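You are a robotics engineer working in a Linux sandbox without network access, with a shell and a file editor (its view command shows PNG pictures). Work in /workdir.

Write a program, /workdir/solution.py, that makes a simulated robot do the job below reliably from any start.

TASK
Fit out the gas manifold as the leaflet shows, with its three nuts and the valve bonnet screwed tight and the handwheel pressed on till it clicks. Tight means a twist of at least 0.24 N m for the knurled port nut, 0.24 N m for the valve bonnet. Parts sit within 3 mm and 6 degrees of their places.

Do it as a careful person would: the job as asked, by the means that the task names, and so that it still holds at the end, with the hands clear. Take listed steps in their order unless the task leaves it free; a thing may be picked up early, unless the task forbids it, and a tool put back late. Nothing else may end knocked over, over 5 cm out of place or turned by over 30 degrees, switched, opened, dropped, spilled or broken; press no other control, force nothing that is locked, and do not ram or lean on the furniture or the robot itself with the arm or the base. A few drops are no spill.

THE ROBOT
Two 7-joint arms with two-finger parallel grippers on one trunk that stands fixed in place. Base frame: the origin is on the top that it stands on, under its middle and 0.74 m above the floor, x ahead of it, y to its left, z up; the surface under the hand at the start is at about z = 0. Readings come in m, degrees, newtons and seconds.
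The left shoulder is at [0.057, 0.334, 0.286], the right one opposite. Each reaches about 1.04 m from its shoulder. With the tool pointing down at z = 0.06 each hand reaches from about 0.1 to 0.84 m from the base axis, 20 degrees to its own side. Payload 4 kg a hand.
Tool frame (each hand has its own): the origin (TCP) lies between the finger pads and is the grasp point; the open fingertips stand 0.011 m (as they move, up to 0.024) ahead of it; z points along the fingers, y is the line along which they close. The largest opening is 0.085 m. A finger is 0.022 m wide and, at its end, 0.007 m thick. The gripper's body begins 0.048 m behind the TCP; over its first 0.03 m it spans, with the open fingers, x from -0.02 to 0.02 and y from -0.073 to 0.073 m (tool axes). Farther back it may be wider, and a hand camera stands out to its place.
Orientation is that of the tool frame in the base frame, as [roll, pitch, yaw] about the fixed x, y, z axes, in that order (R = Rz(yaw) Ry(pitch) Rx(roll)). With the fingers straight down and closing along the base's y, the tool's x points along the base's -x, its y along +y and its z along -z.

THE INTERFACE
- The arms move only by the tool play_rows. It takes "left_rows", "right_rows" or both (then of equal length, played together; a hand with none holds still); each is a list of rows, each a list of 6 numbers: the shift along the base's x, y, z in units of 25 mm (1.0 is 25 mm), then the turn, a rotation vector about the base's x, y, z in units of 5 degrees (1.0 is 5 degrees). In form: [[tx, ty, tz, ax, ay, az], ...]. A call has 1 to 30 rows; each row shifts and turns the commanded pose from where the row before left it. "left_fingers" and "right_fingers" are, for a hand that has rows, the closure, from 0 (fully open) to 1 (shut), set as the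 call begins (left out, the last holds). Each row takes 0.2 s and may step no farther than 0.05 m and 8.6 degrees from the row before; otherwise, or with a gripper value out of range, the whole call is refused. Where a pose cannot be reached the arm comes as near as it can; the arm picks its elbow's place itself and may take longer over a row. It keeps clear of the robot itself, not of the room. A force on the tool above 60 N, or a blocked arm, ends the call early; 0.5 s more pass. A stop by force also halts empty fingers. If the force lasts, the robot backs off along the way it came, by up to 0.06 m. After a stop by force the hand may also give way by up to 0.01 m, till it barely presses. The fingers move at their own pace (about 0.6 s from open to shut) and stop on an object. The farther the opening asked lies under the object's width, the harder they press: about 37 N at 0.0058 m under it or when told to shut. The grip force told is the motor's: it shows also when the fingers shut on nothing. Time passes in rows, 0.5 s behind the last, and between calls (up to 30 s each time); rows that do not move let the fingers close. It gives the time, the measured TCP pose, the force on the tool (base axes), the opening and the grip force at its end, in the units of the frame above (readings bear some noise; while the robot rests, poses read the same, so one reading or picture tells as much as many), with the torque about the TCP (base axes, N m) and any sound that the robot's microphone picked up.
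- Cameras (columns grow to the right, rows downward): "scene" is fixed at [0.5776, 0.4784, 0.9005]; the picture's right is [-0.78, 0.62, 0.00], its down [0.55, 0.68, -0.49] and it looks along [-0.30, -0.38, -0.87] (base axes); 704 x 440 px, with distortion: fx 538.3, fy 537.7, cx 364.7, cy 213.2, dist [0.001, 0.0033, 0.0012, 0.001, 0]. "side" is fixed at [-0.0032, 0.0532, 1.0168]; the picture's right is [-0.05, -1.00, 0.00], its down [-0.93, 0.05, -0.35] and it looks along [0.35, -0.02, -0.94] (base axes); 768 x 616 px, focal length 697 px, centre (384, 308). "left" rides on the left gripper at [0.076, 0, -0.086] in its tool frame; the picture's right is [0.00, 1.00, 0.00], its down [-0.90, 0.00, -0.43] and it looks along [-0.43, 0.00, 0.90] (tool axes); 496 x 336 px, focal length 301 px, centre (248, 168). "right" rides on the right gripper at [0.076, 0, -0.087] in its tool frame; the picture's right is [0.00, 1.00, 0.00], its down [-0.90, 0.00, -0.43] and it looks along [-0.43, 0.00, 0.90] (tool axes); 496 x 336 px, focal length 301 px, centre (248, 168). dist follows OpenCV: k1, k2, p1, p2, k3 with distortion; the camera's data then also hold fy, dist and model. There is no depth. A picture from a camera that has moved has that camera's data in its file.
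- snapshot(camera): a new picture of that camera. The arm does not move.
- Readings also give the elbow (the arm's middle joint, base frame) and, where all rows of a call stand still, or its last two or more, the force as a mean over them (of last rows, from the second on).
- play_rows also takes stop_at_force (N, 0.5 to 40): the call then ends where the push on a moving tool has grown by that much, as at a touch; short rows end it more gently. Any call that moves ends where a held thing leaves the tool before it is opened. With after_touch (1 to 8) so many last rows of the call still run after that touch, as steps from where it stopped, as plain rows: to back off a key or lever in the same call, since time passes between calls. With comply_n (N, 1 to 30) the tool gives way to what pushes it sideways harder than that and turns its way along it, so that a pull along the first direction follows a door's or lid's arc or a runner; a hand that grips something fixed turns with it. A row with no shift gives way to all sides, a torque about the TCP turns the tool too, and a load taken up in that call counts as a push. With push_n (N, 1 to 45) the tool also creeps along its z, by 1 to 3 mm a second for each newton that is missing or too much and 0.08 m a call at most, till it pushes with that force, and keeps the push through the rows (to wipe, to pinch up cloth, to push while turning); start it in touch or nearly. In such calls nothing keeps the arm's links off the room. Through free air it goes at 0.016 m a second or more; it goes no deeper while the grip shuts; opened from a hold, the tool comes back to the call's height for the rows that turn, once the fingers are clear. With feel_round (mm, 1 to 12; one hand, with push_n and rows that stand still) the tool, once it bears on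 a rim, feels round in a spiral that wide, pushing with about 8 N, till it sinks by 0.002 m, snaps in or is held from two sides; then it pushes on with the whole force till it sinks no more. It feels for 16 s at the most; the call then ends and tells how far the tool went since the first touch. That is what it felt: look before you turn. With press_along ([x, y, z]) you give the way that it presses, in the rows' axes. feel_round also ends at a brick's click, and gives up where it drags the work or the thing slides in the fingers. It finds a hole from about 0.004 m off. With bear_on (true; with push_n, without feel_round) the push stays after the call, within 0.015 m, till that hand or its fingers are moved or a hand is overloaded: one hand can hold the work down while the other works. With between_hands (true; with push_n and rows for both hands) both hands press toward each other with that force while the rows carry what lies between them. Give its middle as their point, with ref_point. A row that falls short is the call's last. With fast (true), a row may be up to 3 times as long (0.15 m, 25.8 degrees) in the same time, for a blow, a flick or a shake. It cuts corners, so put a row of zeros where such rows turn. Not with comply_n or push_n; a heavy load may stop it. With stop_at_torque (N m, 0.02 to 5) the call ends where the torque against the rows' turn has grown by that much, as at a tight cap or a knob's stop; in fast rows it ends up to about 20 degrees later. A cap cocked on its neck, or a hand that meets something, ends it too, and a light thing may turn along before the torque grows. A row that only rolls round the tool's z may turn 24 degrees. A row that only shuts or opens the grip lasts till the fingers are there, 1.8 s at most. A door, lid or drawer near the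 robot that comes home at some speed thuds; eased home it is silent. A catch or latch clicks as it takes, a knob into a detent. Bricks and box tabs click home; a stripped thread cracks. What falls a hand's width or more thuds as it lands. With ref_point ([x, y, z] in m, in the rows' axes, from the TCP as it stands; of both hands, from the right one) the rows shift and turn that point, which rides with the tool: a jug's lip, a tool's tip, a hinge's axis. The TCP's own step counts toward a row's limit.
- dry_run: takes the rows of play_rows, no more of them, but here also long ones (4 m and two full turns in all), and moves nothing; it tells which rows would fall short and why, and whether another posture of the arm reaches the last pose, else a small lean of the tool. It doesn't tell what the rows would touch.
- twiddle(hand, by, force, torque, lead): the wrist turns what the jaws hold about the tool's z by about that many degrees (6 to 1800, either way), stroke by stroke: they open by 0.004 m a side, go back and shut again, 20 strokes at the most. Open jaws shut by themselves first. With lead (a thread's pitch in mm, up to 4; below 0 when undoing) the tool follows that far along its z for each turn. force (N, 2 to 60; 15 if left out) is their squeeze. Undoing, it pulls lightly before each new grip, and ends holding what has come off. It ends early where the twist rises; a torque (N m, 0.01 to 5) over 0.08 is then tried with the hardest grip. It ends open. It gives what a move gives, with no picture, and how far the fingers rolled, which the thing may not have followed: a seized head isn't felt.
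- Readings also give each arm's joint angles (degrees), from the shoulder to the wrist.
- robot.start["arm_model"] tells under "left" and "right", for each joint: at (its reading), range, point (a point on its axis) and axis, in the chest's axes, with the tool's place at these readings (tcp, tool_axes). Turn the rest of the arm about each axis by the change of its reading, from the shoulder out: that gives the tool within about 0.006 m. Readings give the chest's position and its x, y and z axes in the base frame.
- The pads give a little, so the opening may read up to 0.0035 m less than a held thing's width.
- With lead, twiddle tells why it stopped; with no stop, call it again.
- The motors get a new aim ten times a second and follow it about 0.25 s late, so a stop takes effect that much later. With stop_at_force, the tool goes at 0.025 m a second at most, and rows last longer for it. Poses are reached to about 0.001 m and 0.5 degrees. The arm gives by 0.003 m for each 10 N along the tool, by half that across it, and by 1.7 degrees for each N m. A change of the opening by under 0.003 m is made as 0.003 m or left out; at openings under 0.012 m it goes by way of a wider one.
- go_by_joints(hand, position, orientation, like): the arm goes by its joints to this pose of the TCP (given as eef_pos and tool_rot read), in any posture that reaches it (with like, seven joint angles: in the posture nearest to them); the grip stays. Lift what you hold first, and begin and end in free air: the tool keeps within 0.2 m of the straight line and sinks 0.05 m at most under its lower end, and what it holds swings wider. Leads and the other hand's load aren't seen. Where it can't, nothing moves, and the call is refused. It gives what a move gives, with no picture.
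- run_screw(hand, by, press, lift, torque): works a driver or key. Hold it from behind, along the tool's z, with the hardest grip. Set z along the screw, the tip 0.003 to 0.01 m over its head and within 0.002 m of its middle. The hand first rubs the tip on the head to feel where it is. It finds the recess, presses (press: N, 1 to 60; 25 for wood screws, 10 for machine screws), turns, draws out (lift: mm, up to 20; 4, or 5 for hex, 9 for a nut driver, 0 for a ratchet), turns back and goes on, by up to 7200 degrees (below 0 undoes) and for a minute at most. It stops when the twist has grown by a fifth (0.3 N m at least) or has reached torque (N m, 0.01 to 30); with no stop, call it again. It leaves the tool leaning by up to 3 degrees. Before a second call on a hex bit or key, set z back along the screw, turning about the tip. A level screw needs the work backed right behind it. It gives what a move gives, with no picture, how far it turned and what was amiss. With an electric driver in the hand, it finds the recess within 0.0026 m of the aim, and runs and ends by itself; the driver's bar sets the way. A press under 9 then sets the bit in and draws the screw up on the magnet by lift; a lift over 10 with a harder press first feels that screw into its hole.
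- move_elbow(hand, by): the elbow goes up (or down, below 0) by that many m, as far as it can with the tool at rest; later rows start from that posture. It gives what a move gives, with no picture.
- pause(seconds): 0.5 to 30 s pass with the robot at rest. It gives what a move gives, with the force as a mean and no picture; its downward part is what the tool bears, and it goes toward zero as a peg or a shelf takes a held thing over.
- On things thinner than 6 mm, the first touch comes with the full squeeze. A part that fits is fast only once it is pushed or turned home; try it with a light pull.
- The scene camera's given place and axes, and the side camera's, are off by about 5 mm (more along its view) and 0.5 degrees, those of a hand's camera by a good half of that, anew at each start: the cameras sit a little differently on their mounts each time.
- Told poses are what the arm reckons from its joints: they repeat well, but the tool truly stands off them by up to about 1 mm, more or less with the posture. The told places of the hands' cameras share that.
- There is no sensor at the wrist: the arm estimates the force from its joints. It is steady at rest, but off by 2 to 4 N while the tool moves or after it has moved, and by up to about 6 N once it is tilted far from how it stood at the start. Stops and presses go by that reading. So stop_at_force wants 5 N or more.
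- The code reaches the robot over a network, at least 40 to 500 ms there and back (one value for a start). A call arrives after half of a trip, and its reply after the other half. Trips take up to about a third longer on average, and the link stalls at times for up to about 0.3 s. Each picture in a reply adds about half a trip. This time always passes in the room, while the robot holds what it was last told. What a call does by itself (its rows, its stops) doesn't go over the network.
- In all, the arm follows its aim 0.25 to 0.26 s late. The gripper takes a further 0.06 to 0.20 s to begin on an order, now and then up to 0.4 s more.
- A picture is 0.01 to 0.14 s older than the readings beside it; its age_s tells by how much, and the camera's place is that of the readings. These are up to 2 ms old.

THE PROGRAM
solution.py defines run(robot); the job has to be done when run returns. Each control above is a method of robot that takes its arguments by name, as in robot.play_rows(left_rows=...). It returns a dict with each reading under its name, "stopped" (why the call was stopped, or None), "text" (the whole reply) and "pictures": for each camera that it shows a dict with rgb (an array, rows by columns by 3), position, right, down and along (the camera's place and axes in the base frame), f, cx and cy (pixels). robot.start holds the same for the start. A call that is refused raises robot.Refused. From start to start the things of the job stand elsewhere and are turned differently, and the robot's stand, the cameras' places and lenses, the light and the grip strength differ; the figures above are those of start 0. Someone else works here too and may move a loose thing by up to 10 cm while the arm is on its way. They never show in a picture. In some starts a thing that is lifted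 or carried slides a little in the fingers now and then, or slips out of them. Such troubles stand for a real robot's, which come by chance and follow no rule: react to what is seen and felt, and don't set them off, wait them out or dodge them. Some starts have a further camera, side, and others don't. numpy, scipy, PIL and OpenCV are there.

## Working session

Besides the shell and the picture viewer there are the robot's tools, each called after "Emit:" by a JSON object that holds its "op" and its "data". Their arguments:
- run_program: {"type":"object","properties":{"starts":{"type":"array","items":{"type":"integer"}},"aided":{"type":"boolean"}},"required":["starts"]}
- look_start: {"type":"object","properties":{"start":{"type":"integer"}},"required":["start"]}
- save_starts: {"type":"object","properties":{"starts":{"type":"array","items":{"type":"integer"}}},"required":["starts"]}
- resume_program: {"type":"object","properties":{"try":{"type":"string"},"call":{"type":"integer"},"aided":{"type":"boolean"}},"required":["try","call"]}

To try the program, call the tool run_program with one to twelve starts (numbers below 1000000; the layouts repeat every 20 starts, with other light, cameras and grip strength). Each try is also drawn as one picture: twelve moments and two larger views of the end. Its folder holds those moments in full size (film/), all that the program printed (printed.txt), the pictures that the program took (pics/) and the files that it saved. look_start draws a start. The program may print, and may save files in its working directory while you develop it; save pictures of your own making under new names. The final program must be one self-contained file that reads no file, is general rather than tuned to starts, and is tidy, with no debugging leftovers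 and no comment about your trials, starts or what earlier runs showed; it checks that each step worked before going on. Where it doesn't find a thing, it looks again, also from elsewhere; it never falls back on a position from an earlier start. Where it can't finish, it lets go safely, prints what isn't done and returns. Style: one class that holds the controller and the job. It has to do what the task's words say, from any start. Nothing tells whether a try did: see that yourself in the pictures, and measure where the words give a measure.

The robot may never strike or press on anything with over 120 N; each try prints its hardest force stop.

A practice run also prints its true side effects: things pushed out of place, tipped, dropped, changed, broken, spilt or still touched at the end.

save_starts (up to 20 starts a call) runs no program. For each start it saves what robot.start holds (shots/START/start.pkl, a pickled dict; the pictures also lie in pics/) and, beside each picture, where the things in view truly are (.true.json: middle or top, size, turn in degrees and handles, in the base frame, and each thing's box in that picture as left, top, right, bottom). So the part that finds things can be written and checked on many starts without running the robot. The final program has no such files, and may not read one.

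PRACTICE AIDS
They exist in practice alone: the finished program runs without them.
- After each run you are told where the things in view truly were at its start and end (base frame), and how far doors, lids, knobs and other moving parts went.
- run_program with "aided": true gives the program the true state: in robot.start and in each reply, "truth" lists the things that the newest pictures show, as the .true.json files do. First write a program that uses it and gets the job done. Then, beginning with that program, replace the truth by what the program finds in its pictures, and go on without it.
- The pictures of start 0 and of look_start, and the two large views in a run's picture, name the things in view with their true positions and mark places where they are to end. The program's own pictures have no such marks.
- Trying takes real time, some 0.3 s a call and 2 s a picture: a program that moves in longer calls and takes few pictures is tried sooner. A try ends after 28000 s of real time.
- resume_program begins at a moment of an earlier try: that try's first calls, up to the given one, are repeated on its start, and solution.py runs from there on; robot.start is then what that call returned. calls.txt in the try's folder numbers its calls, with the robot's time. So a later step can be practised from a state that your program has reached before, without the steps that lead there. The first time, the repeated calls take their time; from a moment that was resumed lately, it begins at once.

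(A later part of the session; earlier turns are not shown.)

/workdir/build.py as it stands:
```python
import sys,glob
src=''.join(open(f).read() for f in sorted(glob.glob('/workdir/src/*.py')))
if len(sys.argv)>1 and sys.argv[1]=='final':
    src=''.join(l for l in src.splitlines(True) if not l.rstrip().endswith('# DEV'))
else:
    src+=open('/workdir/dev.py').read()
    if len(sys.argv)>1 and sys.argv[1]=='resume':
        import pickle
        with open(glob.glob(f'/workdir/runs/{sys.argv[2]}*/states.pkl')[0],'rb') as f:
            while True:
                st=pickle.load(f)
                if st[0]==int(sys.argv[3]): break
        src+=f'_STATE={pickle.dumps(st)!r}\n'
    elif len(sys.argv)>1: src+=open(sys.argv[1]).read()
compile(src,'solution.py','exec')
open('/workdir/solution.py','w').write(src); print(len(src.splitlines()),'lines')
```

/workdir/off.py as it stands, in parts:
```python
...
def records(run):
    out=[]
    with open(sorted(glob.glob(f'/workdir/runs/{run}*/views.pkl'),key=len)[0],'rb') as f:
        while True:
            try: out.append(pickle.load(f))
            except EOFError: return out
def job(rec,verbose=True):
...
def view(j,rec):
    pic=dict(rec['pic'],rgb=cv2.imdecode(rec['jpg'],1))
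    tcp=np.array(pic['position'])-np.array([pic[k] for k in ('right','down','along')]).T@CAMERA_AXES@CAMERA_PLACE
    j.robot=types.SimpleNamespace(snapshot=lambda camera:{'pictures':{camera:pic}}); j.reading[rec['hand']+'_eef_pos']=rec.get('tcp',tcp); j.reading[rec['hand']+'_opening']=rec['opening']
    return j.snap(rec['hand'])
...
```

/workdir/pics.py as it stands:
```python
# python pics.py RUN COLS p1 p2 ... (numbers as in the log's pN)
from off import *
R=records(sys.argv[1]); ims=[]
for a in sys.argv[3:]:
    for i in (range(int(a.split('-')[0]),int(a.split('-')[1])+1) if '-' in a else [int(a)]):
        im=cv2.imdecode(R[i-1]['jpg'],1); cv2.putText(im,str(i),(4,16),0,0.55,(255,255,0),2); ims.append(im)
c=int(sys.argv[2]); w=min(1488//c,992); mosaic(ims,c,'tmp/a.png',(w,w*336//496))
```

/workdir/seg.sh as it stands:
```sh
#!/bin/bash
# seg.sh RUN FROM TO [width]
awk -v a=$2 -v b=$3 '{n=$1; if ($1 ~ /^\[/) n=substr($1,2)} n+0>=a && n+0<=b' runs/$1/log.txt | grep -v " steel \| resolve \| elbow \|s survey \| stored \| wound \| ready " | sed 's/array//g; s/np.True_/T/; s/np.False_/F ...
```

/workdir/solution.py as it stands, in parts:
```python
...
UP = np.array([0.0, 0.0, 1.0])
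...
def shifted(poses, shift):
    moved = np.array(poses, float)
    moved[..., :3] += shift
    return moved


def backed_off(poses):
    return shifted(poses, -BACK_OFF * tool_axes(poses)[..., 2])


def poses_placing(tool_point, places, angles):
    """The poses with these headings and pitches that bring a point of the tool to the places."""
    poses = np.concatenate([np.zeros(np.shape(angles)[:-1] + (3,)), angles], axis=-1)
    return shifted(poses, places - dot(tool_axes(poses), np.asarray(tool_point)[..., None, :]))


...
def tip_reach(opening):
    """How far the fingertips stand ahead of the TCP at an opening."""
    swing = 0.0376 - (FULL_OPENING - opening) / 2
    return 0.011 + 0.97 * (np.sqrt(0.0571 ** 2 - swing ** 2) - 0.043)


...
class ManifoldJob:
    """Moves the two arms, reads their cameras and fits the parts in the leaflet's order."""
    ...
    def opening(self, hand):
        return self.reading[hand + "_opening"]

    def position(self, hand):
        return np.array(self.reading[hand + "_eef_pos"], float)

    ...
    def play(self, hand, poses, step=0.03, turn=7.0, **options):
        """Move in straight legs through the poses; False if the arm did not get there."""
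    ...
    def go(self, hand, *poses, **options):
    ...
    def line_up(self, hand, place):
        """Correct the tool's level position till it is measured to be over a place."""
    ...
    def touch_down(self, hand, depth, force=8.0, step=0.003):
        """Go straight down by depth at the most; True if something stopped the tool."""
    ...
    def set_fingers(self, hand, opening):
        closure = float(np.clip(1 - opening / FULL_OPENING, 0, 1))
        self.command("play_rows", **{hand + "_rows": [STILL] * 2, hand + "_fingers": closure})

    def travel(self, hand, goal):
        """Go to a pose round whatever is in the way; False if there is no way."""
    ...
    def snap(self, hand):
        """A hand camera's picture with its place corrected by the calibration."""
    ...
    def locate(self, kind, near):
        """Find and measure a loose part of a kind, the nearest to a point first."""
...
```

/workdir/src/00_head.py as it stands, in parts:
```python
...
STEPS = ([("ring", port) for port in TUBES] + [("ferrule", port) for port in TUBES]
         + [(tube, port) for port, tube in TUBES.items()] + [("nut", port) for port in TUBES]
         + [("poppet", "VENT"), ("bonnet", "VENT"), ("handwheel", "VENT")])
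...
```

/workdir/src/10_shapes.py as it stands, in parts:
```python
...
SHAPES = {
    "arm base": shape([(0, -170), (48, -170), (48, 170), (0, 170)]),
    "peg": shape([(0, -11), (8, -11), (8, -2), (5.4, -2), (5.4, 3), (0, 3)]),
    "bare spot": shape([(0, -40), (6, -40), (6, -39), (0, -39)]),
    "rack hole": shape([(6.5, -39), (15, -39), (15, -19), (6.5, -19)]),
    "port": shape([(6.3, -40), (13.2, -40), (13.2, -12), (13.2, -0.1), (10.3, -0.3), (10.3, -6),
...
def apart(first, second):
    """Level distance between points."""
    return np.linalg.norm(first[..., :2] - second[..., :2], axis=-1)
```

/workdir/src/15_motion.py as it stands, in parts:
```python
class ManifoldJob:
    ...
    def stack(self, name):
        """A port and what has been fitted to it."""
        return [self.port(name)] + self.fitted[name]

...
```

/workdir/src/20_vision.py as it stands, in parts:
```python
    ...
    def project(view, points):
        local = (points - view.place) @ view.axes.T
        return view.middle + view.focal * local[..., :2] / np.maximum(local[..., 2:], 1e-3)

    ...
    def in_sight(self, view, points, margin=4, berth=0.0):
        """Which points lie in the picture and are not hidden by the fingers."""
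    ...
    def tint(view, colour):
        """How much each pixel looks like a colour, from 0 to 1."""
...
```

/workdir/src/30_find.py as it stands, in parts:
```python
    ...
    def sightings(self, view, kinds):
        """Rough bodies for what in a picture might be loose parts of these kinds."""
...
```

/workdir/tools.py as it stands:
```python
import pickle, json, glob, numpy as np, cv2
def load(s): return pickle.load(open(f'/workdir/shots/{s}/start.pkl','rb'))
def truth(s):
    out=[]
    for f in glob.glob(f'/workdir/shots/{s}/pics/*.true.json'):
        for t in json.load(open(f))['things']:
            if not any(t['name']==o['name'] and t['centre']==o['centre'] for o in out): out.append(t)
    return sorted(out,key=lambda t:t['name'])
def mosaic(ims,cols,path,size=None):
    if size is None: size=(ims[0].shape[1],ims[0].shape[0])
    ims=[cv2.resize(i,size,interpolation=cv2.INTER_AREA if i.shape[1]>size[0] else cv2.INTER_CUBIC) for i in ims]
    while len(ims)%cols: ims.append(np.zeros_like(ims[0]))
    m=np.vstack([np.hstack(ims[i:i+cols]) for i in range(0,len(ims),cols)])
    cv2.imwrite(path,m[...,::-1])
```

```bash
cd /workdir; grep -n "stored\|INJECT\|LOST\|TROUBLE\|WILL" runs/022_start32/log.txt | sed 's/array//g' | cut -c1-220 | head -50; ./seg.sh 022_start32 255 314 200
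```

```text
1:0 p0 0s WILL DROP [np.str_('copper pipe'), np.str_('nut'), np.str_('ferrule'), np.str_('poppet')]
14:41 p15 77s stored [0.3596 0.2603 0.0209] {'ring': 0.8629}
15:41 p15 77s stored [0.3595 0.3153 0.0209] {'ring': 0.8629}
16:41 p15 77s stored [0.3595 0.3703 0.0209] {'ring': 0.8048}
17:41 p15 77s stored [0.4596 0.2684 0.0489] {'copper pipe': 0.7825, 'ceramic tube': 0.0, 'blanking rod': 0.0}
18:41 p15 77s stored [0.4595 0.3204 0.0489] {'copper pipe': 0.0, 'ceramic tube': 0.0, 'blanking rod': 0.5270}
19:41 p15 77s stored [0.4595 0.3724 0.0489] {'copper pipe': 0.0, 'ceramic tube': 0.9001, 'blanking rod': 0.0}
98:191 p48 332s INJECT drop ferrule [0.3042 0.2552 0.0625]
100:191 p48 332s LOST ferrule [0.3042 0.2552 0.0625] 0.0141
101:191 p48 332s TROUBLE the ferrule is not in the fingers
153:281 p71 472s INJECT drop copper pipe [0.458 0.2677 0.1203]
155:281 p71 472s LOST copper pipe [0.458 0.2677 0.1203] 0.0061
156:281 p71 472s TROUBLE the copper pipe is not in the fingers
158:285 p73 476s stored [0.3596 0.2603 0.0209] {'ring': 0.0}
159:285 p73 476s stored [0.3595 0.3153 0.0209] {'ring': 0.0}
160:285 p73 476s stored [0.3595 0.3703 0.0209] {'ring': 0.0}
161:285 p73 476s stored [0.4596 0.2684 0.0489] {'copper pipe': 0.9473, 'ceramic tube': 0.0, 'blanking rod': 0.0}
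162:285 p73 476s stored [0.4595 0.3204 0.0489] {'copper pipe': 0.0, 'ceramic tube': 0.0, 'blanking rod': 0.8186}
163:285 p73 476s stored [0.4595 0.3724 0.0489] {'copper pipe': 0.0, 'ceramic tube': 0.1682, 'blanking rod': 0.0061}
175:311 p80 515s stored [0.3596 0.2603 0.0209] {'ring': 0.0}
176:311 p80 515s stored [0.3595 0.3153 0.0209] {'ring': 0.0}
177:311 p80 515s stored [0.3595 0.3703 0.0209] {'ring': 0.0}
178:311 p80 515s stored [0.4596 0.2684 0.0489] {'copper pipe': 0.0, 'ceramic tube': 0.5273, 'blanking rod': 0.0523}
179:311 p80 515s stored [0.4595 0.3204 0.0489] {'copper pipe': 0.0, 'ceramic tube': 0.0, 'blanking rod': 0.9473}
180:311 p80 515s stored [0.4595 0.3724 0.0489] {'copper pipe': 0.0, 'ceramic tube': 0.6276, 'blanking rod': 0.0}
185:322 p82 531s TROUBLE the fingers missed the ceramic tube
191:333 p84 546s TROUBLE the fingers missed the ceramic tube
197:344 p86 562s TROUBLE the fingers missed the ceramic tube
219:381 p94 622s LOST blanking rod [0.3837 0.1706 0.2099] 0.0048
220:381 p94 622s TROUBLE the blanking rod is not in the fingers
222:385 p96 626s stored [0.3596 0.2603 0.0209] {'ring': 0.0}
223:385 p96 626s stored [0.3595 0.3153 0.0209] {'ring': 0.0}
224:385 p96 626s stored [0.3595 0.3703 0.0209] {'ring': 0.0}
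225:385 p96 626s stored [0.4596 0.2684 0.0489] {'copper pipe': 0.0, 'ceramic tube': 0.4469, 'blanking rod': 0.0833}
226:385 p96 626s stored [0.4595 0.3204 0.0489] {'copper pipe': 0.0, 'ceramic tube': 0.4024, 'blanking rod': 0.1917}
227:385 p96 626s stored [0.4595 0.3724 0.0489] {'copper pipe': 0.0, 'ceramic tube': 0.1270, 'blanking rod': 0.4522}
312:519 p151 853s TROUBLE no grasp was found for the blanking rod
330:548 p163 908s stored [0.3596 0.2603 0.0209] {'ring': 0.0}
331:548 p163 908s stored [0.3595 0.3153 0.0209] {'ring': 0.0}
332:548 p163 908s stored [0.3595 0.3703 0.0209] {'ring': 0.0}
333:548 p163 908s stored [0.4596 0.2684 0.0489] {'copper pipe': 0.0, 'ceramic tube': 0.4738, 'blanking rod': 0.0476}
334:548 p163 908s stored [0.4595 0.3204 0.0489] {'copper pipe': 0.0, 'ceramic tube': 0.5128, 'blanking rod': 0.1131}
335:548 p163 908s stored [0.4595 0.3724 0.0489] {'copper pipe': 0.0, 'ceramic tube': 0.2353, 'blanking rod': 0.2925}
357:584 p177 969s TROUBLE the right camera cannot get a view of [ 0.464 -0.051 0.03 ]
359:585 p177 1000s TROUBLE the right camera cannot get a view of [ 0.464 -0.051 0.03 ]
361:586 p177 1031s TROUBLE the right camera cannot get a view of [ 0.464 -0.051 0.03 ]
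363:587 p177 1062s TROUBLE the right camera cannot get a view of [ 0.464 -0.051 0.03 ]
365:588 p177 1093s TROUBLE the right camera cannot get a view of [ 0.464 -0.051 0.03 ]
257 p66 435s  gripped .0195 [ .0004 -.0008 . ]
258 p66 436s  lifted [-.0011 . .0226] | TRUE held [.0008 .0003 .0217] tilt 0
260 p67 439s  held [-.0013 .0002 .0229] [-.1737 .0001 -.9848] was [-.0011 . .0226] [.6, .6, .62, .65, .62, .6, .6, .5, .32, .32] | TRUE held [.0003 . .023 ] tilt 0
260 p67 439s  guide port [-.001 .0002 -. ] .6703
261 p67 442s  above [-.0002 -.0004 -.0004] | TRUE [.415, -.011, .108] tilt 0 yaw 160.0
262 p67 444s  down -.0005 [-1.0, .5, 4.4] | TRUE [.415, -.01, .102] tilt 0 yaw 160.0
269 p69 453s verify ferrule BLANK [.0002 .0002] .0005 5.2258 .6298 | TRUE [.415, -.01, .103] tilt 0 err [.1 .5 .5]
269 p69 453s STEP ('copper pipe', 'GAS')
272 p70 458s inspected copper pipe [.4593 .2672 .0489] 8.4190e-05 [. . 1.] .6164 | TRUE [.46, .268, .049] tilt 0 err [-.7 -.8 -.1]
272 p70 458s grasp left [ .4593 .2672 .0856 240. . ] 4.5662e-05 1.4034
275 p71 462s  last look [-.0004 .0003 -. ] .6310 [ .0011 -.0002 .0008]
278 p71 467s  gripped .012 [-.0008 .0001 -.0005]
281 p71 472s INJECT drop copper pipe [.458 .2677 .1203]
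281 p71 472s  play short left [ .4589 .2674 .1206 239.7002 . ] [.458 .2677 .1203] True [] [26.1, 27.9, 23.9, 111.1, -15.5, 44.2, -53.3]
281 p71 472s LOST copper pipe [.458 .2677 .1203] .0061
281 p71 472s TROUBLE the copper pipe is not in the fingers
281 p71 472s STEP ('copper pipe', 'GAS')
288 p74 479s inspected copper pipe [.4586 .268 .0489] .0001 [ . -. 1.] .5098 | TRUE [.46, .268, .049] tilt 0 err [-1.4 -. -.1]
288 p74 479s grasp left [ .4586 .268 .0856 210. . ] 3.5067e-05 .7985
291 p75 483s  last look [-.0003 -.0003 -. ] .6174 [-.0005 . -.0002]
294 p75 489s  gripped .012 [.0002 .0003 .0003]
295 p75 491s  lifted [-.0003 . .037 ] | TRUE held [.0009 .0005 .037 ] tilt 0
297 p76 493s  held [-.0007 .0002 .0373] [ .0074 -.0006 -1. ] was [-.0003 . .037 ] [.6, .6, .62, .46, .54, .41, .47, .32, .25, .26] | TRUE held [.0016 .0005 .0369] tilt 0
297 p76 493s  guide ferrule [-.0005 -.0001 . ] .6406
299 p76 497s  above [-.0002 .0004 -. ] | TRUE [.416, .151, .153] tilt 0 yaw -113.0
300 p76 501s  down -.0003 [-2.0, -2.4, 4.7] | TRUE [.416, .15, .111] tilt 0 yaw -113.0
307 p78 511s verify copper pipe GAS [.0002 .0011] -.0008 2.3169 .5423 | TRUE [.415, .15, .111] tilt 0 err [-.1 1.4 -.8]
307 p78 511s STEP ('ceramic tube', 'PROBE')
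314 p81 519s inspected ceramic tube [.4598 .2695 .0489] 8.3813e-05 [ . -. 1.] .3007 | TRUE [.46, .372, .049] tilt 0 err [ -.2 -102.5 -.1]
314 p81 519s grasp left [ .4598 .2695 .0856 240. . ] 3.3917e-05 .8156
```

```bash
cd /workdir; python pics.py 022_start32 3 79-82 95-102
```

```text
(no output)
```

View /workdir/tmp/a.png

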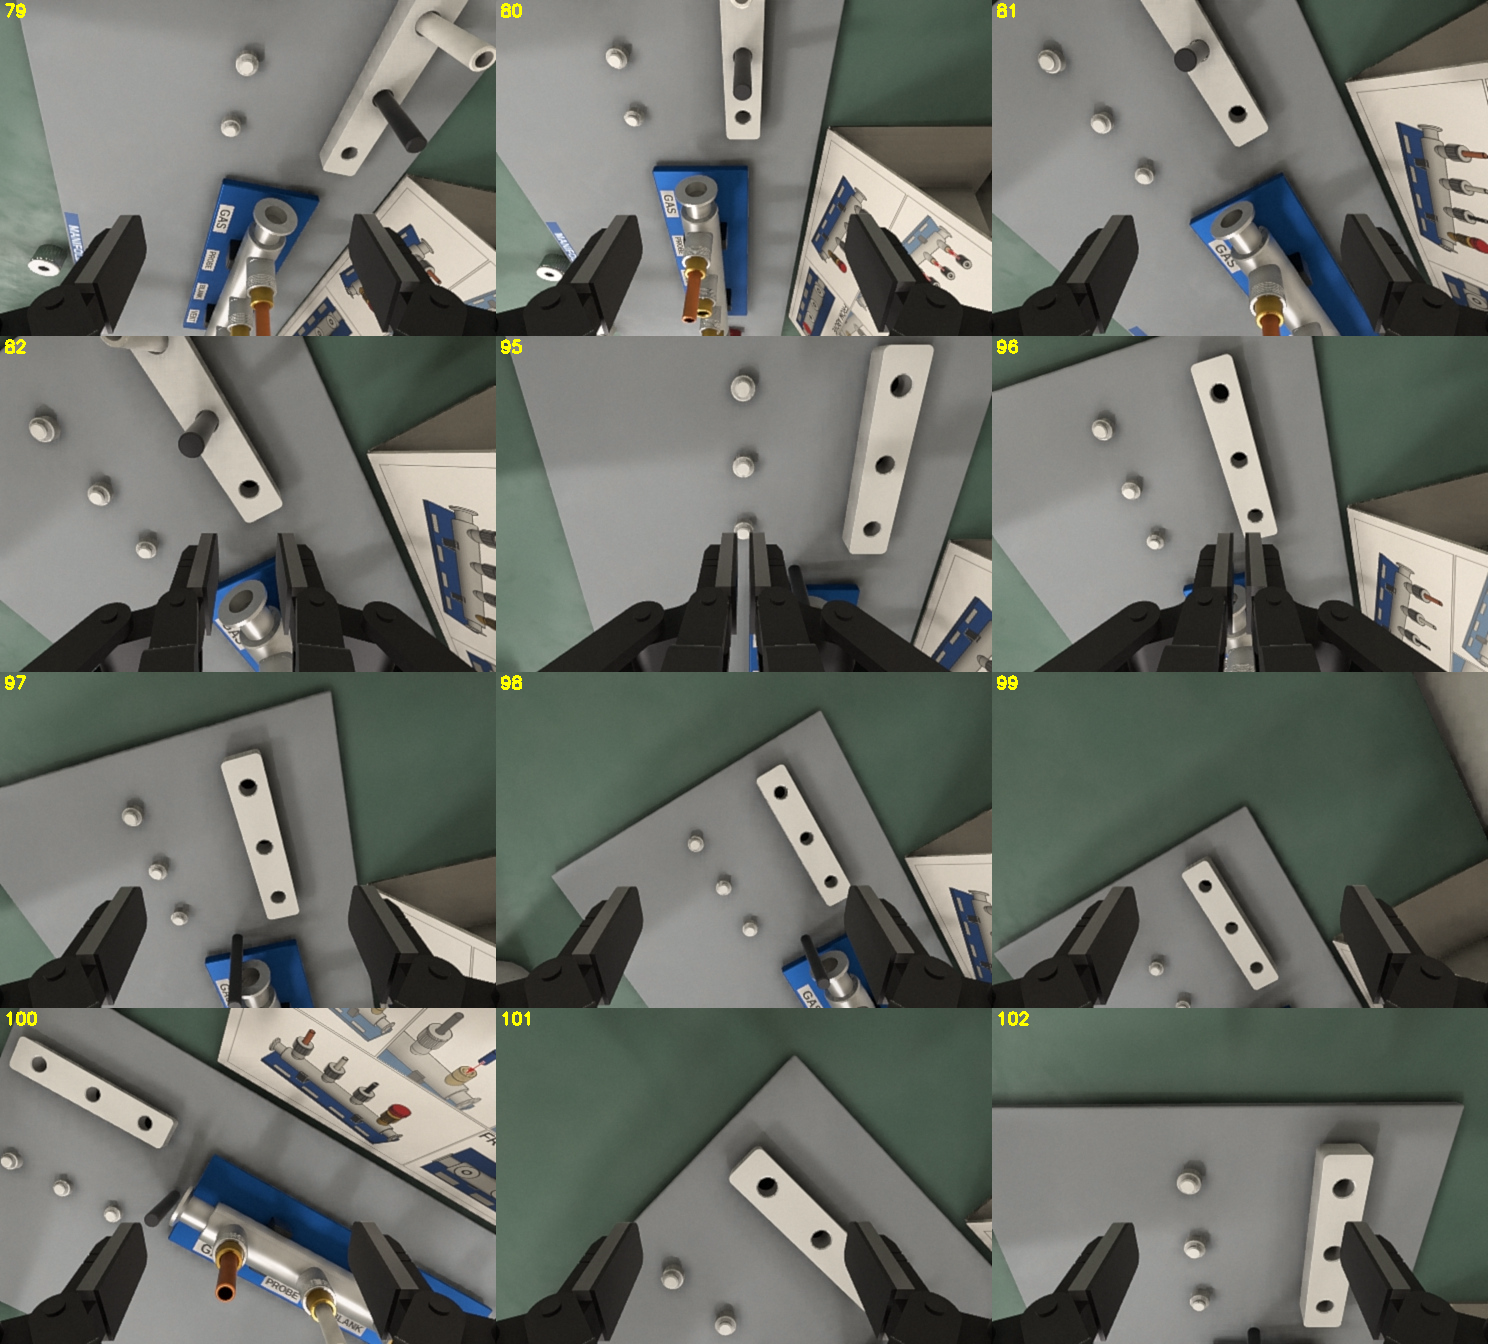

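```bash
cd /workdir; grep -h "inspected ceramic" runs/022*/log.txt | sed 's/\[[^]]*\]/[]/;' | awk '{print $0}' | cut -c1-170; echo; grep -h "inspected blanking\|inspected copper\|inspected ring" runs/02[12]*/log.txt | grep " 0.0489\]\| 0.0209\]" | python -c "
import sys,re,collections
d=collections.defaultdict(list)
for l in sys.stdin:
    k=l.split()[4]; s=float(l.split('|')[0].split()[-1]); d[k].append(round(s,2))
for k,v in d.items(): print(k,sorted(v))
"; for d in runs/0{1[0-9],2[0-2]}_*; do grep -B3 "LOST" $d/log.txt 2>/dev/null | grep -q . && awk -v d=$d '/INJECT/{inj=$1} /lifted/{l=$1" "$3} /LOST/{ if ($1!=inj) print d, "lifted",l, $0}' $d/log.txt; done | cut -c1-160
```

```text
363 p90 694s inspected ceramic tube [] 0.0001 [0. 0. 1.] 0.7120 | TRUE [0.46, 0.372, 0.049] tilt 0 err [ 0.3 -0.5 -0.1]
301 p73 576s inspected ceramic tube [] 0.0001 [-0. 0. 1.] 0.6836 | TRUE [0.46, 0.272, 0.049] tilt 0 err [-0.8 0.4 -0.1]
314 p81 519s inspected ceramic tube [] 8.3813e-05 [ 0. -0. 1.] 0.3007 | TRUE [0.46, 0.372, 0.049] tilt 0 err [ -0.2 -102.5 -0.1]
325 p83 534s inspected ceramic tube [] 0.0001 [ 0. -0. 1.] 0.2716 | TRUE [0.46, 0.372, 0.049] tilt 0 err [ 3.1 -101.4 -0.1]
336 p85 550s inspected ceramic tube [] 0.0002 [ 0. -0. 1.] 0.2585 | TRUE [0.46, 0.372, 0.049] tilt 0 err [ 3.4 -101.8 -0.1]
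347 p87 566s inspected ceramic tube [] 0.0002 [0. 0. 1.] 0.2480 | TRUE [0.46, 0.372, 0.049] tilt 0 err [ 3.6 -101.3 -0.1]
350 p88 569s inspected ceramic tube [] 0.0001 [-0. 0. 1.] 0.7286 | TRUE [0.46, 0.372, 0.049] tilt 0 err [-1.6 -0.5 -0.1]
290 p72 511s inspected ceramic tube [] 0.0001 [-0. 0. 1.] 0.6144 | TRUE [0.46, 0.322, 0.049] tilt 0 err [ 0.3 0.8 -0.1]
310 p77 563s inspected ceramic tube [] 0.0004 [-0. -0. 1.] 0.7072 | TRUE [0.41, 0.322, 0.049] tilt 0 err [-0.7 1.1 -0.1]

ring [0.73, 0.74, 0.75, 0.75, 0.75, 0.75, 0.76, 0.76, 0.76, 0.76, 0.76, 0.77, 0.78, 0.78, 0.78, 0.78, 0.78, 0.79, 0.79, 0.79, 0.79, 0.79, 0.8, 0.8, 0.8, 0.81, 0.81, 0.81, 0.81, 0.81, 0.82, 0.82, 0.82, 0.82, 0.82, 0.83, 0.83, 0.84, 0.84, 0.85, 0.85, 0.86, 0.86, 0.87, 0.87, 0.87]
copper [0.48, 0.51, 0.53, 0.54, 0.54, 0.54, 0.55, 0.55, 0.57, 0.57, 0.59, 0.59, 0.6, 0.62, 0.68]
blanking [0.15, 0.15, 0.17, 0.17, 0.26, 0.33, 0.34, 0.34, 0.36, 0.4, 0.41, 0.42, 0.42, 0.42, 0.47, 0.54, 0.63]
runs/018_start17 lifted 193 342s 213 p71 380s LOST poppet [ 0.4633 -0.2638 0.1018] 0.0852
runs/021_start27 lifted 626 1154s 646 p128 1193s LOST bonnet [ 0.4967 -0.3609 0.0736] 0.0296
runs/021_start27 lifted 662 1223s 663 p133 1225s LOST bonnet [ 0.4958 -0.3608 0.1702] 0.0267
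runs/021_start37 lifted 739 1322s 813 p149 1446s LOST handwheel [ 0.2609 -0.1498 0.0722] 0.0348
runs/022_start32 lifted 380 619s 381 p94 622s LOST blanking rod [0.3837 0.1706 0.2099] 0.0048
```

```bash
cd /workdir; ./seg.sh 022_start22 70 130 200 | head -60; echo ------; ./seg.sh 022_start34 270 335 200
```

```text
79 p30 157s STEP ('ring', 'GAS')
85 p31 176s inspected ring [.3601 .1597 .0209] 1.5742e-05 [. . 1.] .7643 | TRUE [.36, .16, .021] tilt 0 err [ .1 -.3 -.1]
85 p31 176s grasp left [ .3601 .1597 .0424 10. . ] -1.5725e-05 2.7941
88 p32 180s  last look [.0004 . . ] .7800 [-. .0002 .0005]
91 p32 185s  gripped .0192 [-.0002 -.0001 .0003]
92 p32 187s  lifted [-.0002 . .0218] | TRUE held [.0002 .0003 .0217] tilt 0
94 p33 191s  held [-.0003 -. .0216] [-.0001 .0001 -1. ] was [-.0002 . .0218] [.64, .64, .65, .65, .64, .64, .64, .48, .42, .4] | TRUE held [-.0002 -. .0221] tilt 0
94 p33 191s  guide port [ .0005 -.0004 . ] .5624
   [96 play_rows] None ['heard: thud']
97 p33 195s INJECT drop ring [.4447 .05 .1395]
97 p33 195s  play short left [ .4147 .0493 .1249 .2 -.0035] [.4447 .05 .1395] True [] [24.7, 33.9, -17.3, 94.7, 12.1, 53.0, 133.3]
97 p33 195s LOST ring [.4447 .05 .1395] .0137
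97 p33 195s TROUBLE the ring is not in the fingers
97 p33 195s STEP ('ring', 'GAS')
100 p34 199s inspected ring [.3602 .2148 .0209] 1.9337e-05 [. . 1.] .7840 | TRUE [.36, .215, .021] tilt 0 err [ .2 -.2 -.1]
100 p34 199s grasp left [ .3602 .2148 .0424 10. . ] -1.9286e-05 2.7968
103 p35 203s  last look [.0002 .0001 . ] .7852 [-.0002 .0001 -.0002]
106 p35 208s  gripped .0192 [ .001 -. .0002]
107 p35 210s  lifted [.001 . .0217] | TRUE held [ .0016 -.0004 .0219] tilt 1
109 p36 213s  held [.0009 .0003 .022 ] [ .0009 -. -1. ] was [.001 . .0217] [.67, .67, .67, .68, .67, .67, .64, .51, .42, .26] | TRUE held [.0012 .0002 .0219] tilt 1
109 p36 213s  guide port [.0007 .0008 . ] .5729
111 p36 217s  above [-.0003 .0001 -. ] | TRUE [.415, .05, .104] tilt 1 yaw -100.0
113 p36 219s  down | TRUE [.416, .05, .101] tilt 1 yaw -100.0
122 p36 236s  square up False .0132 [.0012 .0004 .0022] [-.9, -.2, 3.5] | TRUE [.415, .05, .094] tilt 0 yaw -99.0
130 p36 252s  square up False .0139 [-.0003 -.0001 .0024] [-1.4, 1.7, 5.0] | TRUE [.416, .05, .094] tilt 0 yaw -99.0
------
271 p68 463s inspected copper pipe [.4115 .1189 .0489] .0001 [ . -. 1.] .5521 | TRUE [.41, .118, .049] tilt 0 err [ 1.5 .9 -.1]
271 p68 463s grasp left [ .4115 .1189 .0856 40. . ] -3.9729e-06 1.0472
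274 p69 468s  last look [-.0003 -.0002 -. ] .5767 [ .0003 -.0004 .0002]
277 p69 473s  gripped .012 [.0001 .0004 .0001]
278 p69 475s  lifted [.0003 . .0368] | TRUE held [.0014 .0004 .037 ] tilt 0
281 p69 479s INJECT drop copper pipe [.4094 .0992 .1375]
281 p69 479s  play short left [ .4006 .0205 .203 30. . ] [.4094 .0992 .1375] True [] [37.3, 26.6, 5.7, 106.5, -3.6, 47.1, 112.2]
281 p69 479s LOST copper pipe [.4094 .0992 .1375] .006
281 p69 479s TROUBLE the copper pipe is not in the fingers
281 p69 479s STEP ('copper pipe', 'GAS')
297 p75 502s inspected copper pipe [.4024 .0532 .0273] 72.0917 [-.014 -.9514 .3075] .6981 | TRUE [.402, .052, .028] tilt 72 err [ .4 1.2 -.7]
297 p75 502s TROUBLE no grasp was found for the copper pipe
297 p75 502s STEP ('copper pipe', 'GAS')
304 p78 516s inspected copper pipe [.4023 .0522 .0252] 77.6880 [-.0212 -.9768 .2132] .6122 | TRUE [.402, .052, .028] tilt 72 err [ .3 .2 -2.8]
304 p78 516s TROUBLE no grasp was found for the copper pipe
304 p78 516s STEP ('copper pipe', 'GAS')
311 p81 527s inspected copper pipe [.4025 .0531 .0282] 71.4929 [-.0144 -.9482 .3174] .7479 | TRUE [.402, .052, .028] tilt 72 err [.5 1.1 .2]
311 p81 527s TROUBLE no grasp was found for the copper pipe
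311 p81 527s STEP ('copper pipe', 'GAS')
319 p84 542s inspected copper pipe [.4024 .0531 .0282] 71.8096 [-.0172 -.9499 .3122] .7436 | TRUE [.402, .052, .028] tilt 72 err [.4 1.1 .2]
319 p84 542s TROUBLE no grasp was found for the copper pipe
319 p84 542s STEP ('copper pipe', 'GAS')
327 p87 556s inspected copper pipe [.4025 .0529 .0277] 71.8813 [-.0145 -.9503 .311 ] .6864 | TRUE [.402, .052, .028] tilt 72 err [ .5 .9 -.3]
327 p87 556s TROUBLE no grasp was found for the copper pipe
327 p87 556s STEP ('copper pipe', 'GAS')
334 p90 569s inspected copper pipe [.4027 .0525 .0291] 71.8887 [-.0153 -.9503 .3109] .7168 | TRUE [.402, .052, .028] tilt 72 err [.7 .5 1.1]
334 p90 569s TROUBLE no grasp was found for the copper pipe
```

```bash
cd /workdir; ./seg.sh 022_start22 160 290 200 | grep -v "STEP" | head -40; python - <<'E'
from off import *
ims=[]
for run,ps in (('022_start34',(73,74,75)),('022_start22',(None,))):
    R=records(run)
    if ps[0] is None: ps=range(len(R)-2,len(R)+1)
    for i in ps:
        ims.append(cv2.imdecode(R[i-1]['jpg'],1))
mosaic(ims,3,'tmp/a.png',(496,336))
E
```

```text
167 p41 310s  square up False .0127 [-.0009 -.0007 .0025] [-3.4, .4, 5.5] | TRUE [.415, -.03, .094] tilt 0 yaw -136.0
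172 p41 323s  square up False .0144 [.0002 .0008 .0024] [-3.0, 2.0, 7.1] | TRUE [.415, -.03, .094] tilt 0 yaw -136.0
179 p43 332s verify ring PROBE [.0006 . ] .0015 .7805 .7234 | TRUE [.415, -.03, .094] tilt 0 err [ .1 -.3 1.5]
225 p60 429s TROUBLE no loose ring was found
246 p66 470s inspected ring [.444 .0495 .022 ] 1.8956e-05 [-. -. 1.] .5003 | TRUE [.445, .05, .024] tilt 0 err [-1. -.5 -2. ]
246 p66 470s TROUBLE no grasp was found for the ring
253 p69 484s inspected ring [.444 .05 .022] 1.6533e-05 [-. . 1.] .4436 | TRUE [.445, .05, .024] tilt 0 err [-1. . -2.]
253 p69 484s TROUBLE no grasp was found for the ring
260 p72 498s inspected ring [.4452 .0498 .0252] 1.5026 [.0262 .0011 .9997] .6907 | TRUE [.445, .05, .024] tilt 0 err [ .2 -.2 1.2]
260 p72 498s TROUBLE no grasp was found for the ring
267 p75 531s inspected ring [.4453 .0499 .025 ] 1.4159 [ .0232 -.0085 .9997] .6963 | TRUE [.445, .05, .024] tilt 0 err [ .3 -.1 1. ]
267 p75 531s TROUBLE no grasp was found for the ring
274 p78 543s inspected ring [.4453 .0501 .0249] 1.3683 [.0238 .0016 .9997] .6868 | TRUE [.445, .05, .024] tilt 0 err [.3 .1 .9]
274 p78 543s TROUBLE no grasp was found for the ring
281 p81 575s inspected ring [.4452 .05 .025 ] 1.1917 [ .0164 -.0128 .9998] .6916 | TRUE [.445, .05, .024] tilt 0 err [ .2 -. 1. ]
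281 p81 575s TROUBLE no grasp was found for the ring
283 p81 584s END cpu 81.6170
```

View /workdir/tmp/a.png

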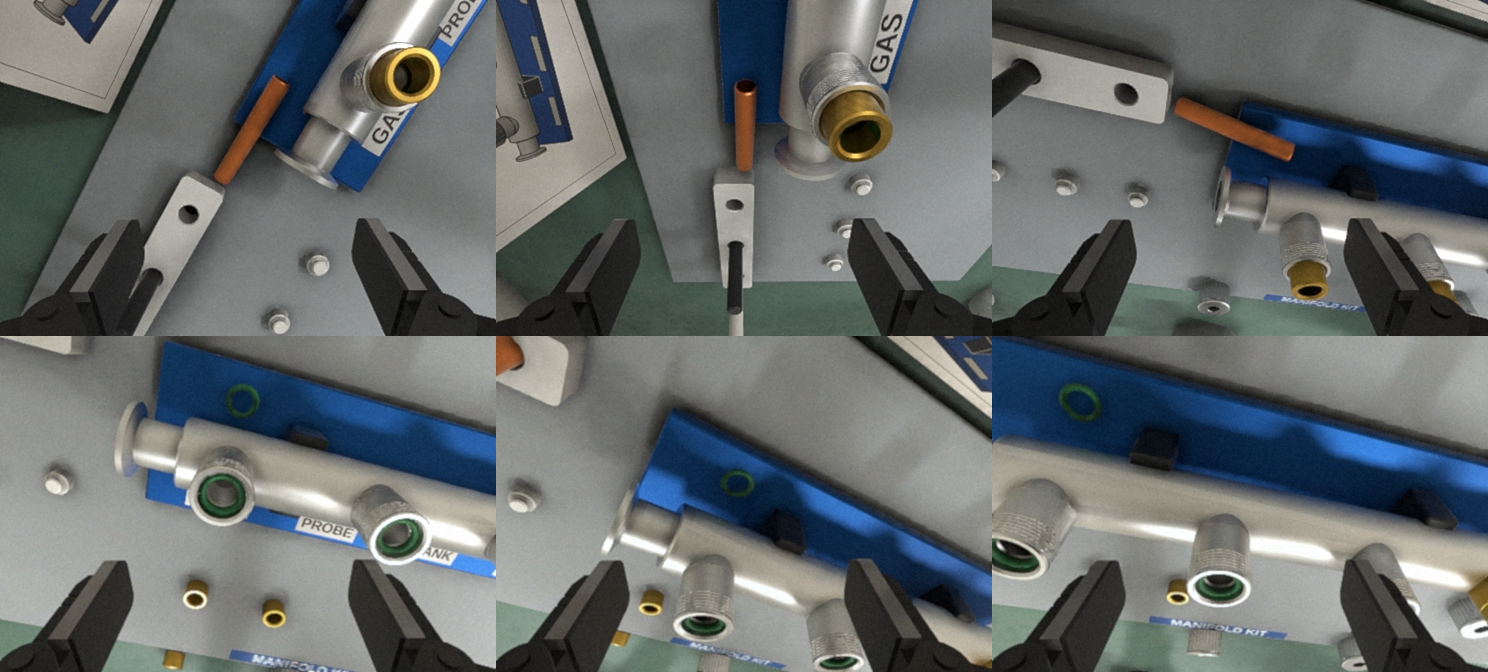

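```bash
cd /workdir; cat > x5.py <<'E'

def _test(self):
    hand='left'
    for pitch, gap in ((0,0.0),(0,0.001),(15,0.0)):
        ring=self.locate('ring', np.array([0.365,0.193,0.012]))
        width=0.019
        pose=poses_placing((0,0,tip_reach(width)), np.r_[ring.centre[:2],0.0102], np.array([300.0,pitch]))
        self.set_fingers(hand, width+0.014)
        self.travel(hand, backed_off(pose))
        self.go(hand, shifted(pose, 0.008*UP))
        self.line_up(hand, pose[:3])
        hit=self.touch_down(hand, 0.016, 6.0, 0.001)
        self.log('touch', hit, self.position(hand)-pose[:3], self.reading[hand+'_wrist_force'])
        if gap: self.go(hand, shifted(self.aim[hand], gap*UP))
        self.set_fingers(hand, width-0.006)
        self.log('grip', self.opening(hand), self.position(hand)-pose[:3], self.reading[hand+'_wrist_force'], self.reading[hand+'_grip_force'])
        self.play(hand,[shifted(self.aim[hand],0.03*UP)],step=0.01)
        v=self.snap(hand)
        self.log('up', self.opening(hand), self.check(ring), self.position(hand))
        self.play(hand,[shifted(self.aim[hand],-0.028*UP)],step=0.01)
        self.set_fingers(hand, width+0.014)
        self.play(hand,[shifted(self.aim[hand],0.05*UP)],step=0.01)
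ManifoldJob.run=_test
E
python build.py resume 022_start29 194 && cat x5.py >> solution.py
```

```text
1799 lines
```

Emit:
{"op": "resume_program", "data": {"try": "022_start29", "call": 194, "aided": true}}

```text
start 29: the program ran to its end; ended at 469 s after 54 calls; force stops 0; side effects: none; picture: runs/023_start29/film.png
truly, at the start (base frame, m): seal ring middle [0.36, 0.32, 0.021], turned -90.0 degrees; brass ferrule middle [0.292, 0.348, 0.017], turned -56.0 degrees; copper inlet pipe middle [0.46, 0.218, 0.049], turned -90.0 degrees; seal ring middle [0.36, 0.265, 0.021], turned -90.0 degrees; brass ferrule middle [0.186, 0.065, 0.007], turned 73.0 degrees; ceramic probe tube middle [0.46, 0.322, 0.049], turned -90.0 degrees; seal ring middle [0.36, 0.21, 0.021], turned -90.0 degrees; brass ferrule middle [0.194, 0.123, 0.007], turned 48.0 degrees; blanking rod middle [0.46, 0.27, 0.049], turned -90.0 degrees; valve poppet middle [0.526, -0.27, 0.024], turned 104.0 degrees; knurled port nut middle [0.255, 0.034, 0.022], turned 62.0 degrees; knurled port nut middle [0.218, -0.283, 0.022], turned 111.0 degrees; knurled port nut middle [0.249, -0.101, 0.022], turned -118.0 degrees; valve bonnet middle [0.368, -0.277, 0.031], turned 49.0 degrees; valve handwheel middle [0.339, -0.385, 0.019], turned -138.0 degrees; fuse carton middle [0.695, -0.24, 0.483], turned -86.0 degrees
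truly, at the end (base frame, m): seal ring middle [0.415, 0.021, 0.094], turned -133.0 degrees; brass ferrule middle [0.292, 0.348, 0.017], turned -56.0 degrees; copper inlet pipe middle [0.46, 0.218, 0.049], turned -90.0 degrees; seal ring middle [0.363, 0.193, 0.012], turned -97.0 degrees; brass ferrule middle [0.186, 0.065, 0.007], turned 73.0 degrees; ceramic probe tube middle [0.46, 0.322, 0.049], turned -90.0 degrees; seal ring middle [0.415, 0.1, 0.094], turned -100.0 degrees; brass ferrule middle [0.194, 0.123, 0.007], turned 48.0 degrees; blanking rod middle [0.46, 0.27, 0.049], turned -90.0 degrees; valve poppet middle [0.526, -0.27, 0.024], turned 104.0 degrees; knurled port nut middle [0.255, 0.034, 0.022], turned 62.0 degrees; knurled port nut middle [0.218, -0.283, 0.022], turned 111.0 degrees; knurled port nut middle [0.249, -0.101, 0.022], turned -118.0 degrees; valve bonnet middle [0.368, -0.277, 0.031], turned 49.0 degrees; valve handwheel middle [0.339, -0.385, 0.019], turned -138.0 degrees; manifold kit board middle [0.37, -0.02, 0.015], turned -90.0 degrees
```

```bash
cd /workdir; ./seg.sh 023_start29 0 999 220
```

```text
203 p3 388s inspected ring [.3649 .1925 .0119] 4.0954e-05 [-. -. 1.] .6612 | TRUE [.365, .193, .012] tilt 0 err [-.1 -.5 -.1]
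   [207 play_rows] row 13 (left hand): force
207 p3 399s  play short left [ .3649 .1925 .0267 300. . ] [.365 .1922 .0331] True [] [26.3, 32.9, 3.0, 127.5, -4.8, 19.7, -138.9]
207 p3 399s touch True [ .0001 -.0003 -.0016] [.1, 2.6, .9]
208 p3 401s grip .014 [ .0006 -.0005 -.0003] [.0, 2.6, 2.8] 1.7
210 p4 402s up .0124 | TRUE [.363, .193, .012] tilt 0 err [ 1.9 -.5 -.1] [.3651 .1927 .0635]
211 p4 404s  play short left [ .3649 .1925 .0351 300. . ] [.3669 .1947 .0421] False [] [27.5, 31.5, 4.5, 127.3, -5.1, 21.2, -138.7]
213 p4 408s  play short left [ .3669 .1947 .0921 299.899 .1 ] [.3648 .1925 .0855] False [] [27.8, 25.0, 5.3, 125.1, -5.1, 30.4, -138.3]
220 p7 418s inspected ring [.3629 .1923 .0119] 1.4106e-05 [ . -. 1.] .6969 | TRUE [.363, .193, .012] tilt 0 err [-.1 -.7 -.1]
   [224 play_rows] row 13 (left hand): force
224 p7 429s  play short left [ .3629 .1923 .0267 300. . ] [.3629 .1922 .0331] True [] [27.7, 32.8, 4.8, 127.8, -8.0, 19.7, -136.1]
224 p7 429s touch True [-. -.0001 -.0016] [-.7, 1.9, .3]
226 p7 432s grip .0128 [ .0026 -.0005 . ] [3.1, .5, -.5] 4.3
228 p8 433s up .0124 | TRUE [.363, .193, .043] tilt 7 err [ -.1 -.7 -31.1] [.3632 .1925 .0643]
229 p8 435s  play short left [ .3629 .1923 .0361 300. . ] [.3635 .192 .043 ] False [] [29.4, 31.3, 6.5, 127.5, -8.2, 21.5, -136.3]
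231 p8 439s  play short left [ .3635 .192 .093 300.0995 .1 ] [.363 .1929 .0866] False [] [30.3, 24.6, 8.3, 125.5, -7.3, 30.4, -136.5]
238 p11 452s inspected ring [.3626 .1917 .0119] 5.2366e-05 [-. -. 1.] .7670 | TRUE [.363, .192, .012] tilt 0 err [-.4 -.3 -.1]
   [242 play_rows] row 10 (left hand): force
242 p11 461s  play short left [ .3658 .1862 .0259 300. 15. ] [.366 .1857 .0354] True [] [40.8, 39.0, 13.3, 114.6, -1.2, 40.1, -148.6]
242 p11 461s touch True [ .0002 -.0005 .0015] [.3, .9, .4]
243 p11 462s grip .0128 [ .0007 -.0007 .0024] [1.7, 1.3, 1.2] .1
245 p12 464s up .0128 | TRUE [.363, .193, .012] tilt 0 err [-.4 -1.3 -.1] [.366 .1852 .0652]
248 p12 469s END cpu 7.5942
```

```bash
cd /workdir; python - <<'E'
from off import *
R=records('023_start29'); R2=records('022_start29')
ims=[]
for r in (R[3],R[7],R[11]):
    im=cv2.imdecode(r['jpg'],1)[150:300,173:323]; ims.append(cv2.resize(im,(480,480),interpolation=cv2.INTER_CUBIC))
mosaic(ims,3,'tmp/a.png',(480,480))
E
```

```text
(no output)
```

View /workdir/tmp/a.png

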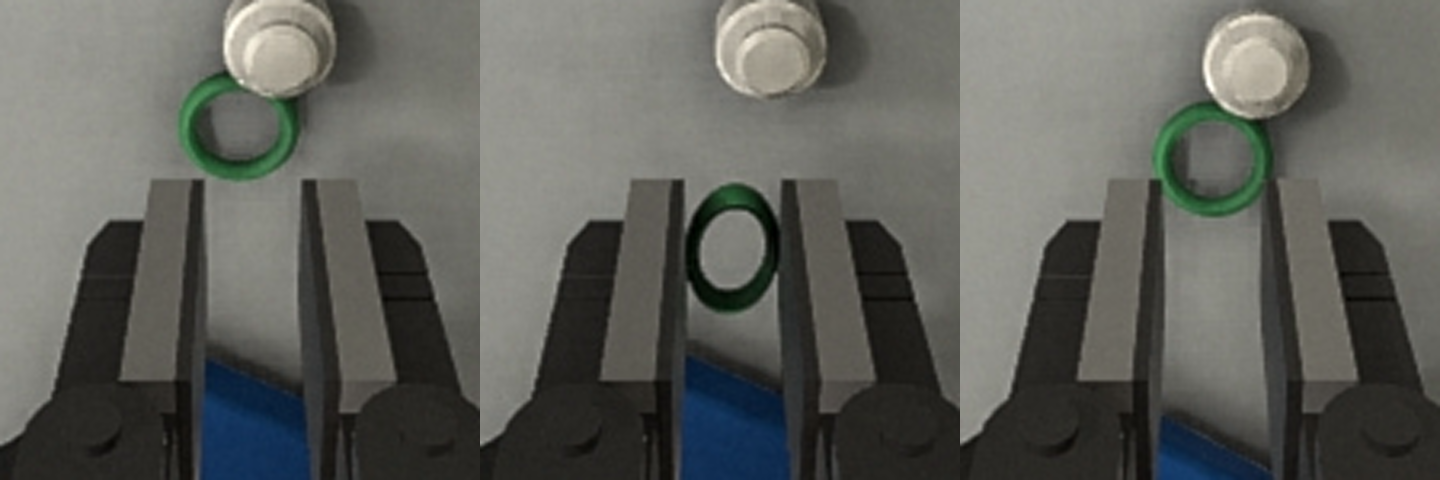

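```bash
cd /workdir; cat > t19.py <<'E'
from off import *
run,kind=sys.argv[1],sys.argv[2]; true=np.array(eval(sys.argv[3])); lo,hi=map(int,sys.argv[4].split('-'))
R=records(run); ims=[]
for i in range(lo,hi+1):
    j=job(R[i-1],False); j.to_do=lambda:STEPS; v=view(j,R[i-1])
    if not j.in_sight(v,true[None],10)[0]: continue
    found,shown=j.sightings(v,[kind])
    print(i,'dist',np.linalg.norm(v.place-true).round(2),[(t.centre[:2].round(3).tolist()) for t in found],'HIT' if any(apart(t.centre,true)<0.03 for t in found) else '')
    u,w=j.project(v,true).astype(int)
    im=np.clip(v.raw,0,255).astype(np.uint8); t=j.tint(v,SHAPES[kind].colour)>0.6
    m=np.stack([t*255,(t&shown)*255,shown*90],-1).astype(np.uint8)
    a=[cv2.resize(cv2.getRectSubPix(x,(91,91),(int(u),int(w))),(182,182),interpolation=cv2.INTER_NEAREST) for x in (im,m)]
    cv2.putText(a[0],str(i),(4,16),0,0.55,(255,255,0),2); ims.append(np.vstack(a))
mosaic(ims[:16],8,sys.argv[5],(182,364))
E
python t19.py 022_start22 ring "(0.445,0.05,0.024)" 44-66 tmp/a.png; python t19.py 022_start32 "blanking rod" "(0.406,0.215,0.049)" 97-150 tmp/b.png
```

```text
45 dist 0.33 [] 
48 dist 0.32 [] 
49 dist 0.35 [] 
63 dist 0.33 [[0.441, 0.059]] HIT
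64 dist 0.17 [[0.446, 0.05]] HIT
65 dist 0.18 [[0.436, 0.052]] HIT
66 dist 0.18 [[0.438, 0.043]] HIT
97 dist 0.3 [[0.606, 0.264]] 
98 dist 0.33 [] 
100 dist 0.28 [[0.471, 0.405]] 
103 dist 0.18 [[0.424, 0.221]] HIT
104 dist 0.19 [[0.428, 0.222]] HIT
105 dist 0.18 [[0.421, 0.225]] HIT
106 dist 0.34 [[0.409, 0.222], [0.204, 0.363], [0.118, 0.325]] HIT
107 dist 0.18 [[0.524, 0.049], [0.462, 0.17], [0.422, 0.222]] HIT
108 dist 0.19 [[0.535, 0.048], [0.428, 0.22]] HIT
109 dist 0.18 [[0.443, 0.201]] 
119 dist 0.18 [] 
120 dist 0.18 [[0.425, 0.225]] HIT
121 dist 0.18 [[0.545, 0.105], [0.425, 0.222]] HIT
122 dist 0.17 [[0.513, 0.172], [0.415, 0.223]] HIT
123 dist 0.18 [[0.455, 0.192], [0.424, 0.227]] HIT
124 dist 0.19 [] 
125 dist 0.17 [[0.461, 0.18], [0.423, 0.226]] HIT
126 dist 0.22 [] 
128 dist 0.18 [[0.527, 0.327]] 
129 dist 0.19 [[0.442, 0.213]] 
130 dist 0.2 [[0.432, 0.221], [0.538, 0.155], [0.485, 0.272]] HIT
131 dist 0.24 [[0.485, 0.283]] 
132 dist 0.19 [[0.433, 0.22], [0.486, 0.28]] HIT
133 dist 0.18 [[0.425, 0.22]] HIT
134 dist 0.17 [[0.423, 0.223], [0.432, 0.27]] HIT
135 dist 0.19 [[0.425, 0.225]] HIT
136 dist 0.19 [[0.424, 0.222], [0.461, 0.198], [0.38, 0.41]] HIT
137 dist 0.21 [[0.41, 0.225]] HIT
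138 dist 0.32 [] 
139 dist 0.19 [] 
140 dist 0.21 [] 
141 dist 0.18 [[0.463, 0.169], [0.425, 0.221]] HIT
142 dist 0.17 [[0.514, 0.171], [0.414, 0.223]] HIT
143 dist 0.18 [[0.455, 0.192], [0.423, 0.226]] HIT
144 dist 0.19 [] 
146 dist 0.22 [[0.483, 0.272]] 
147 dist 0.16 [[0.426, 0.222]] HIT
149 dist 0.18 [[0.424, 0.221]] HIT
150 dist 0.17 [[0.414, 0.222], [0.432, 0.272]] HIT
```

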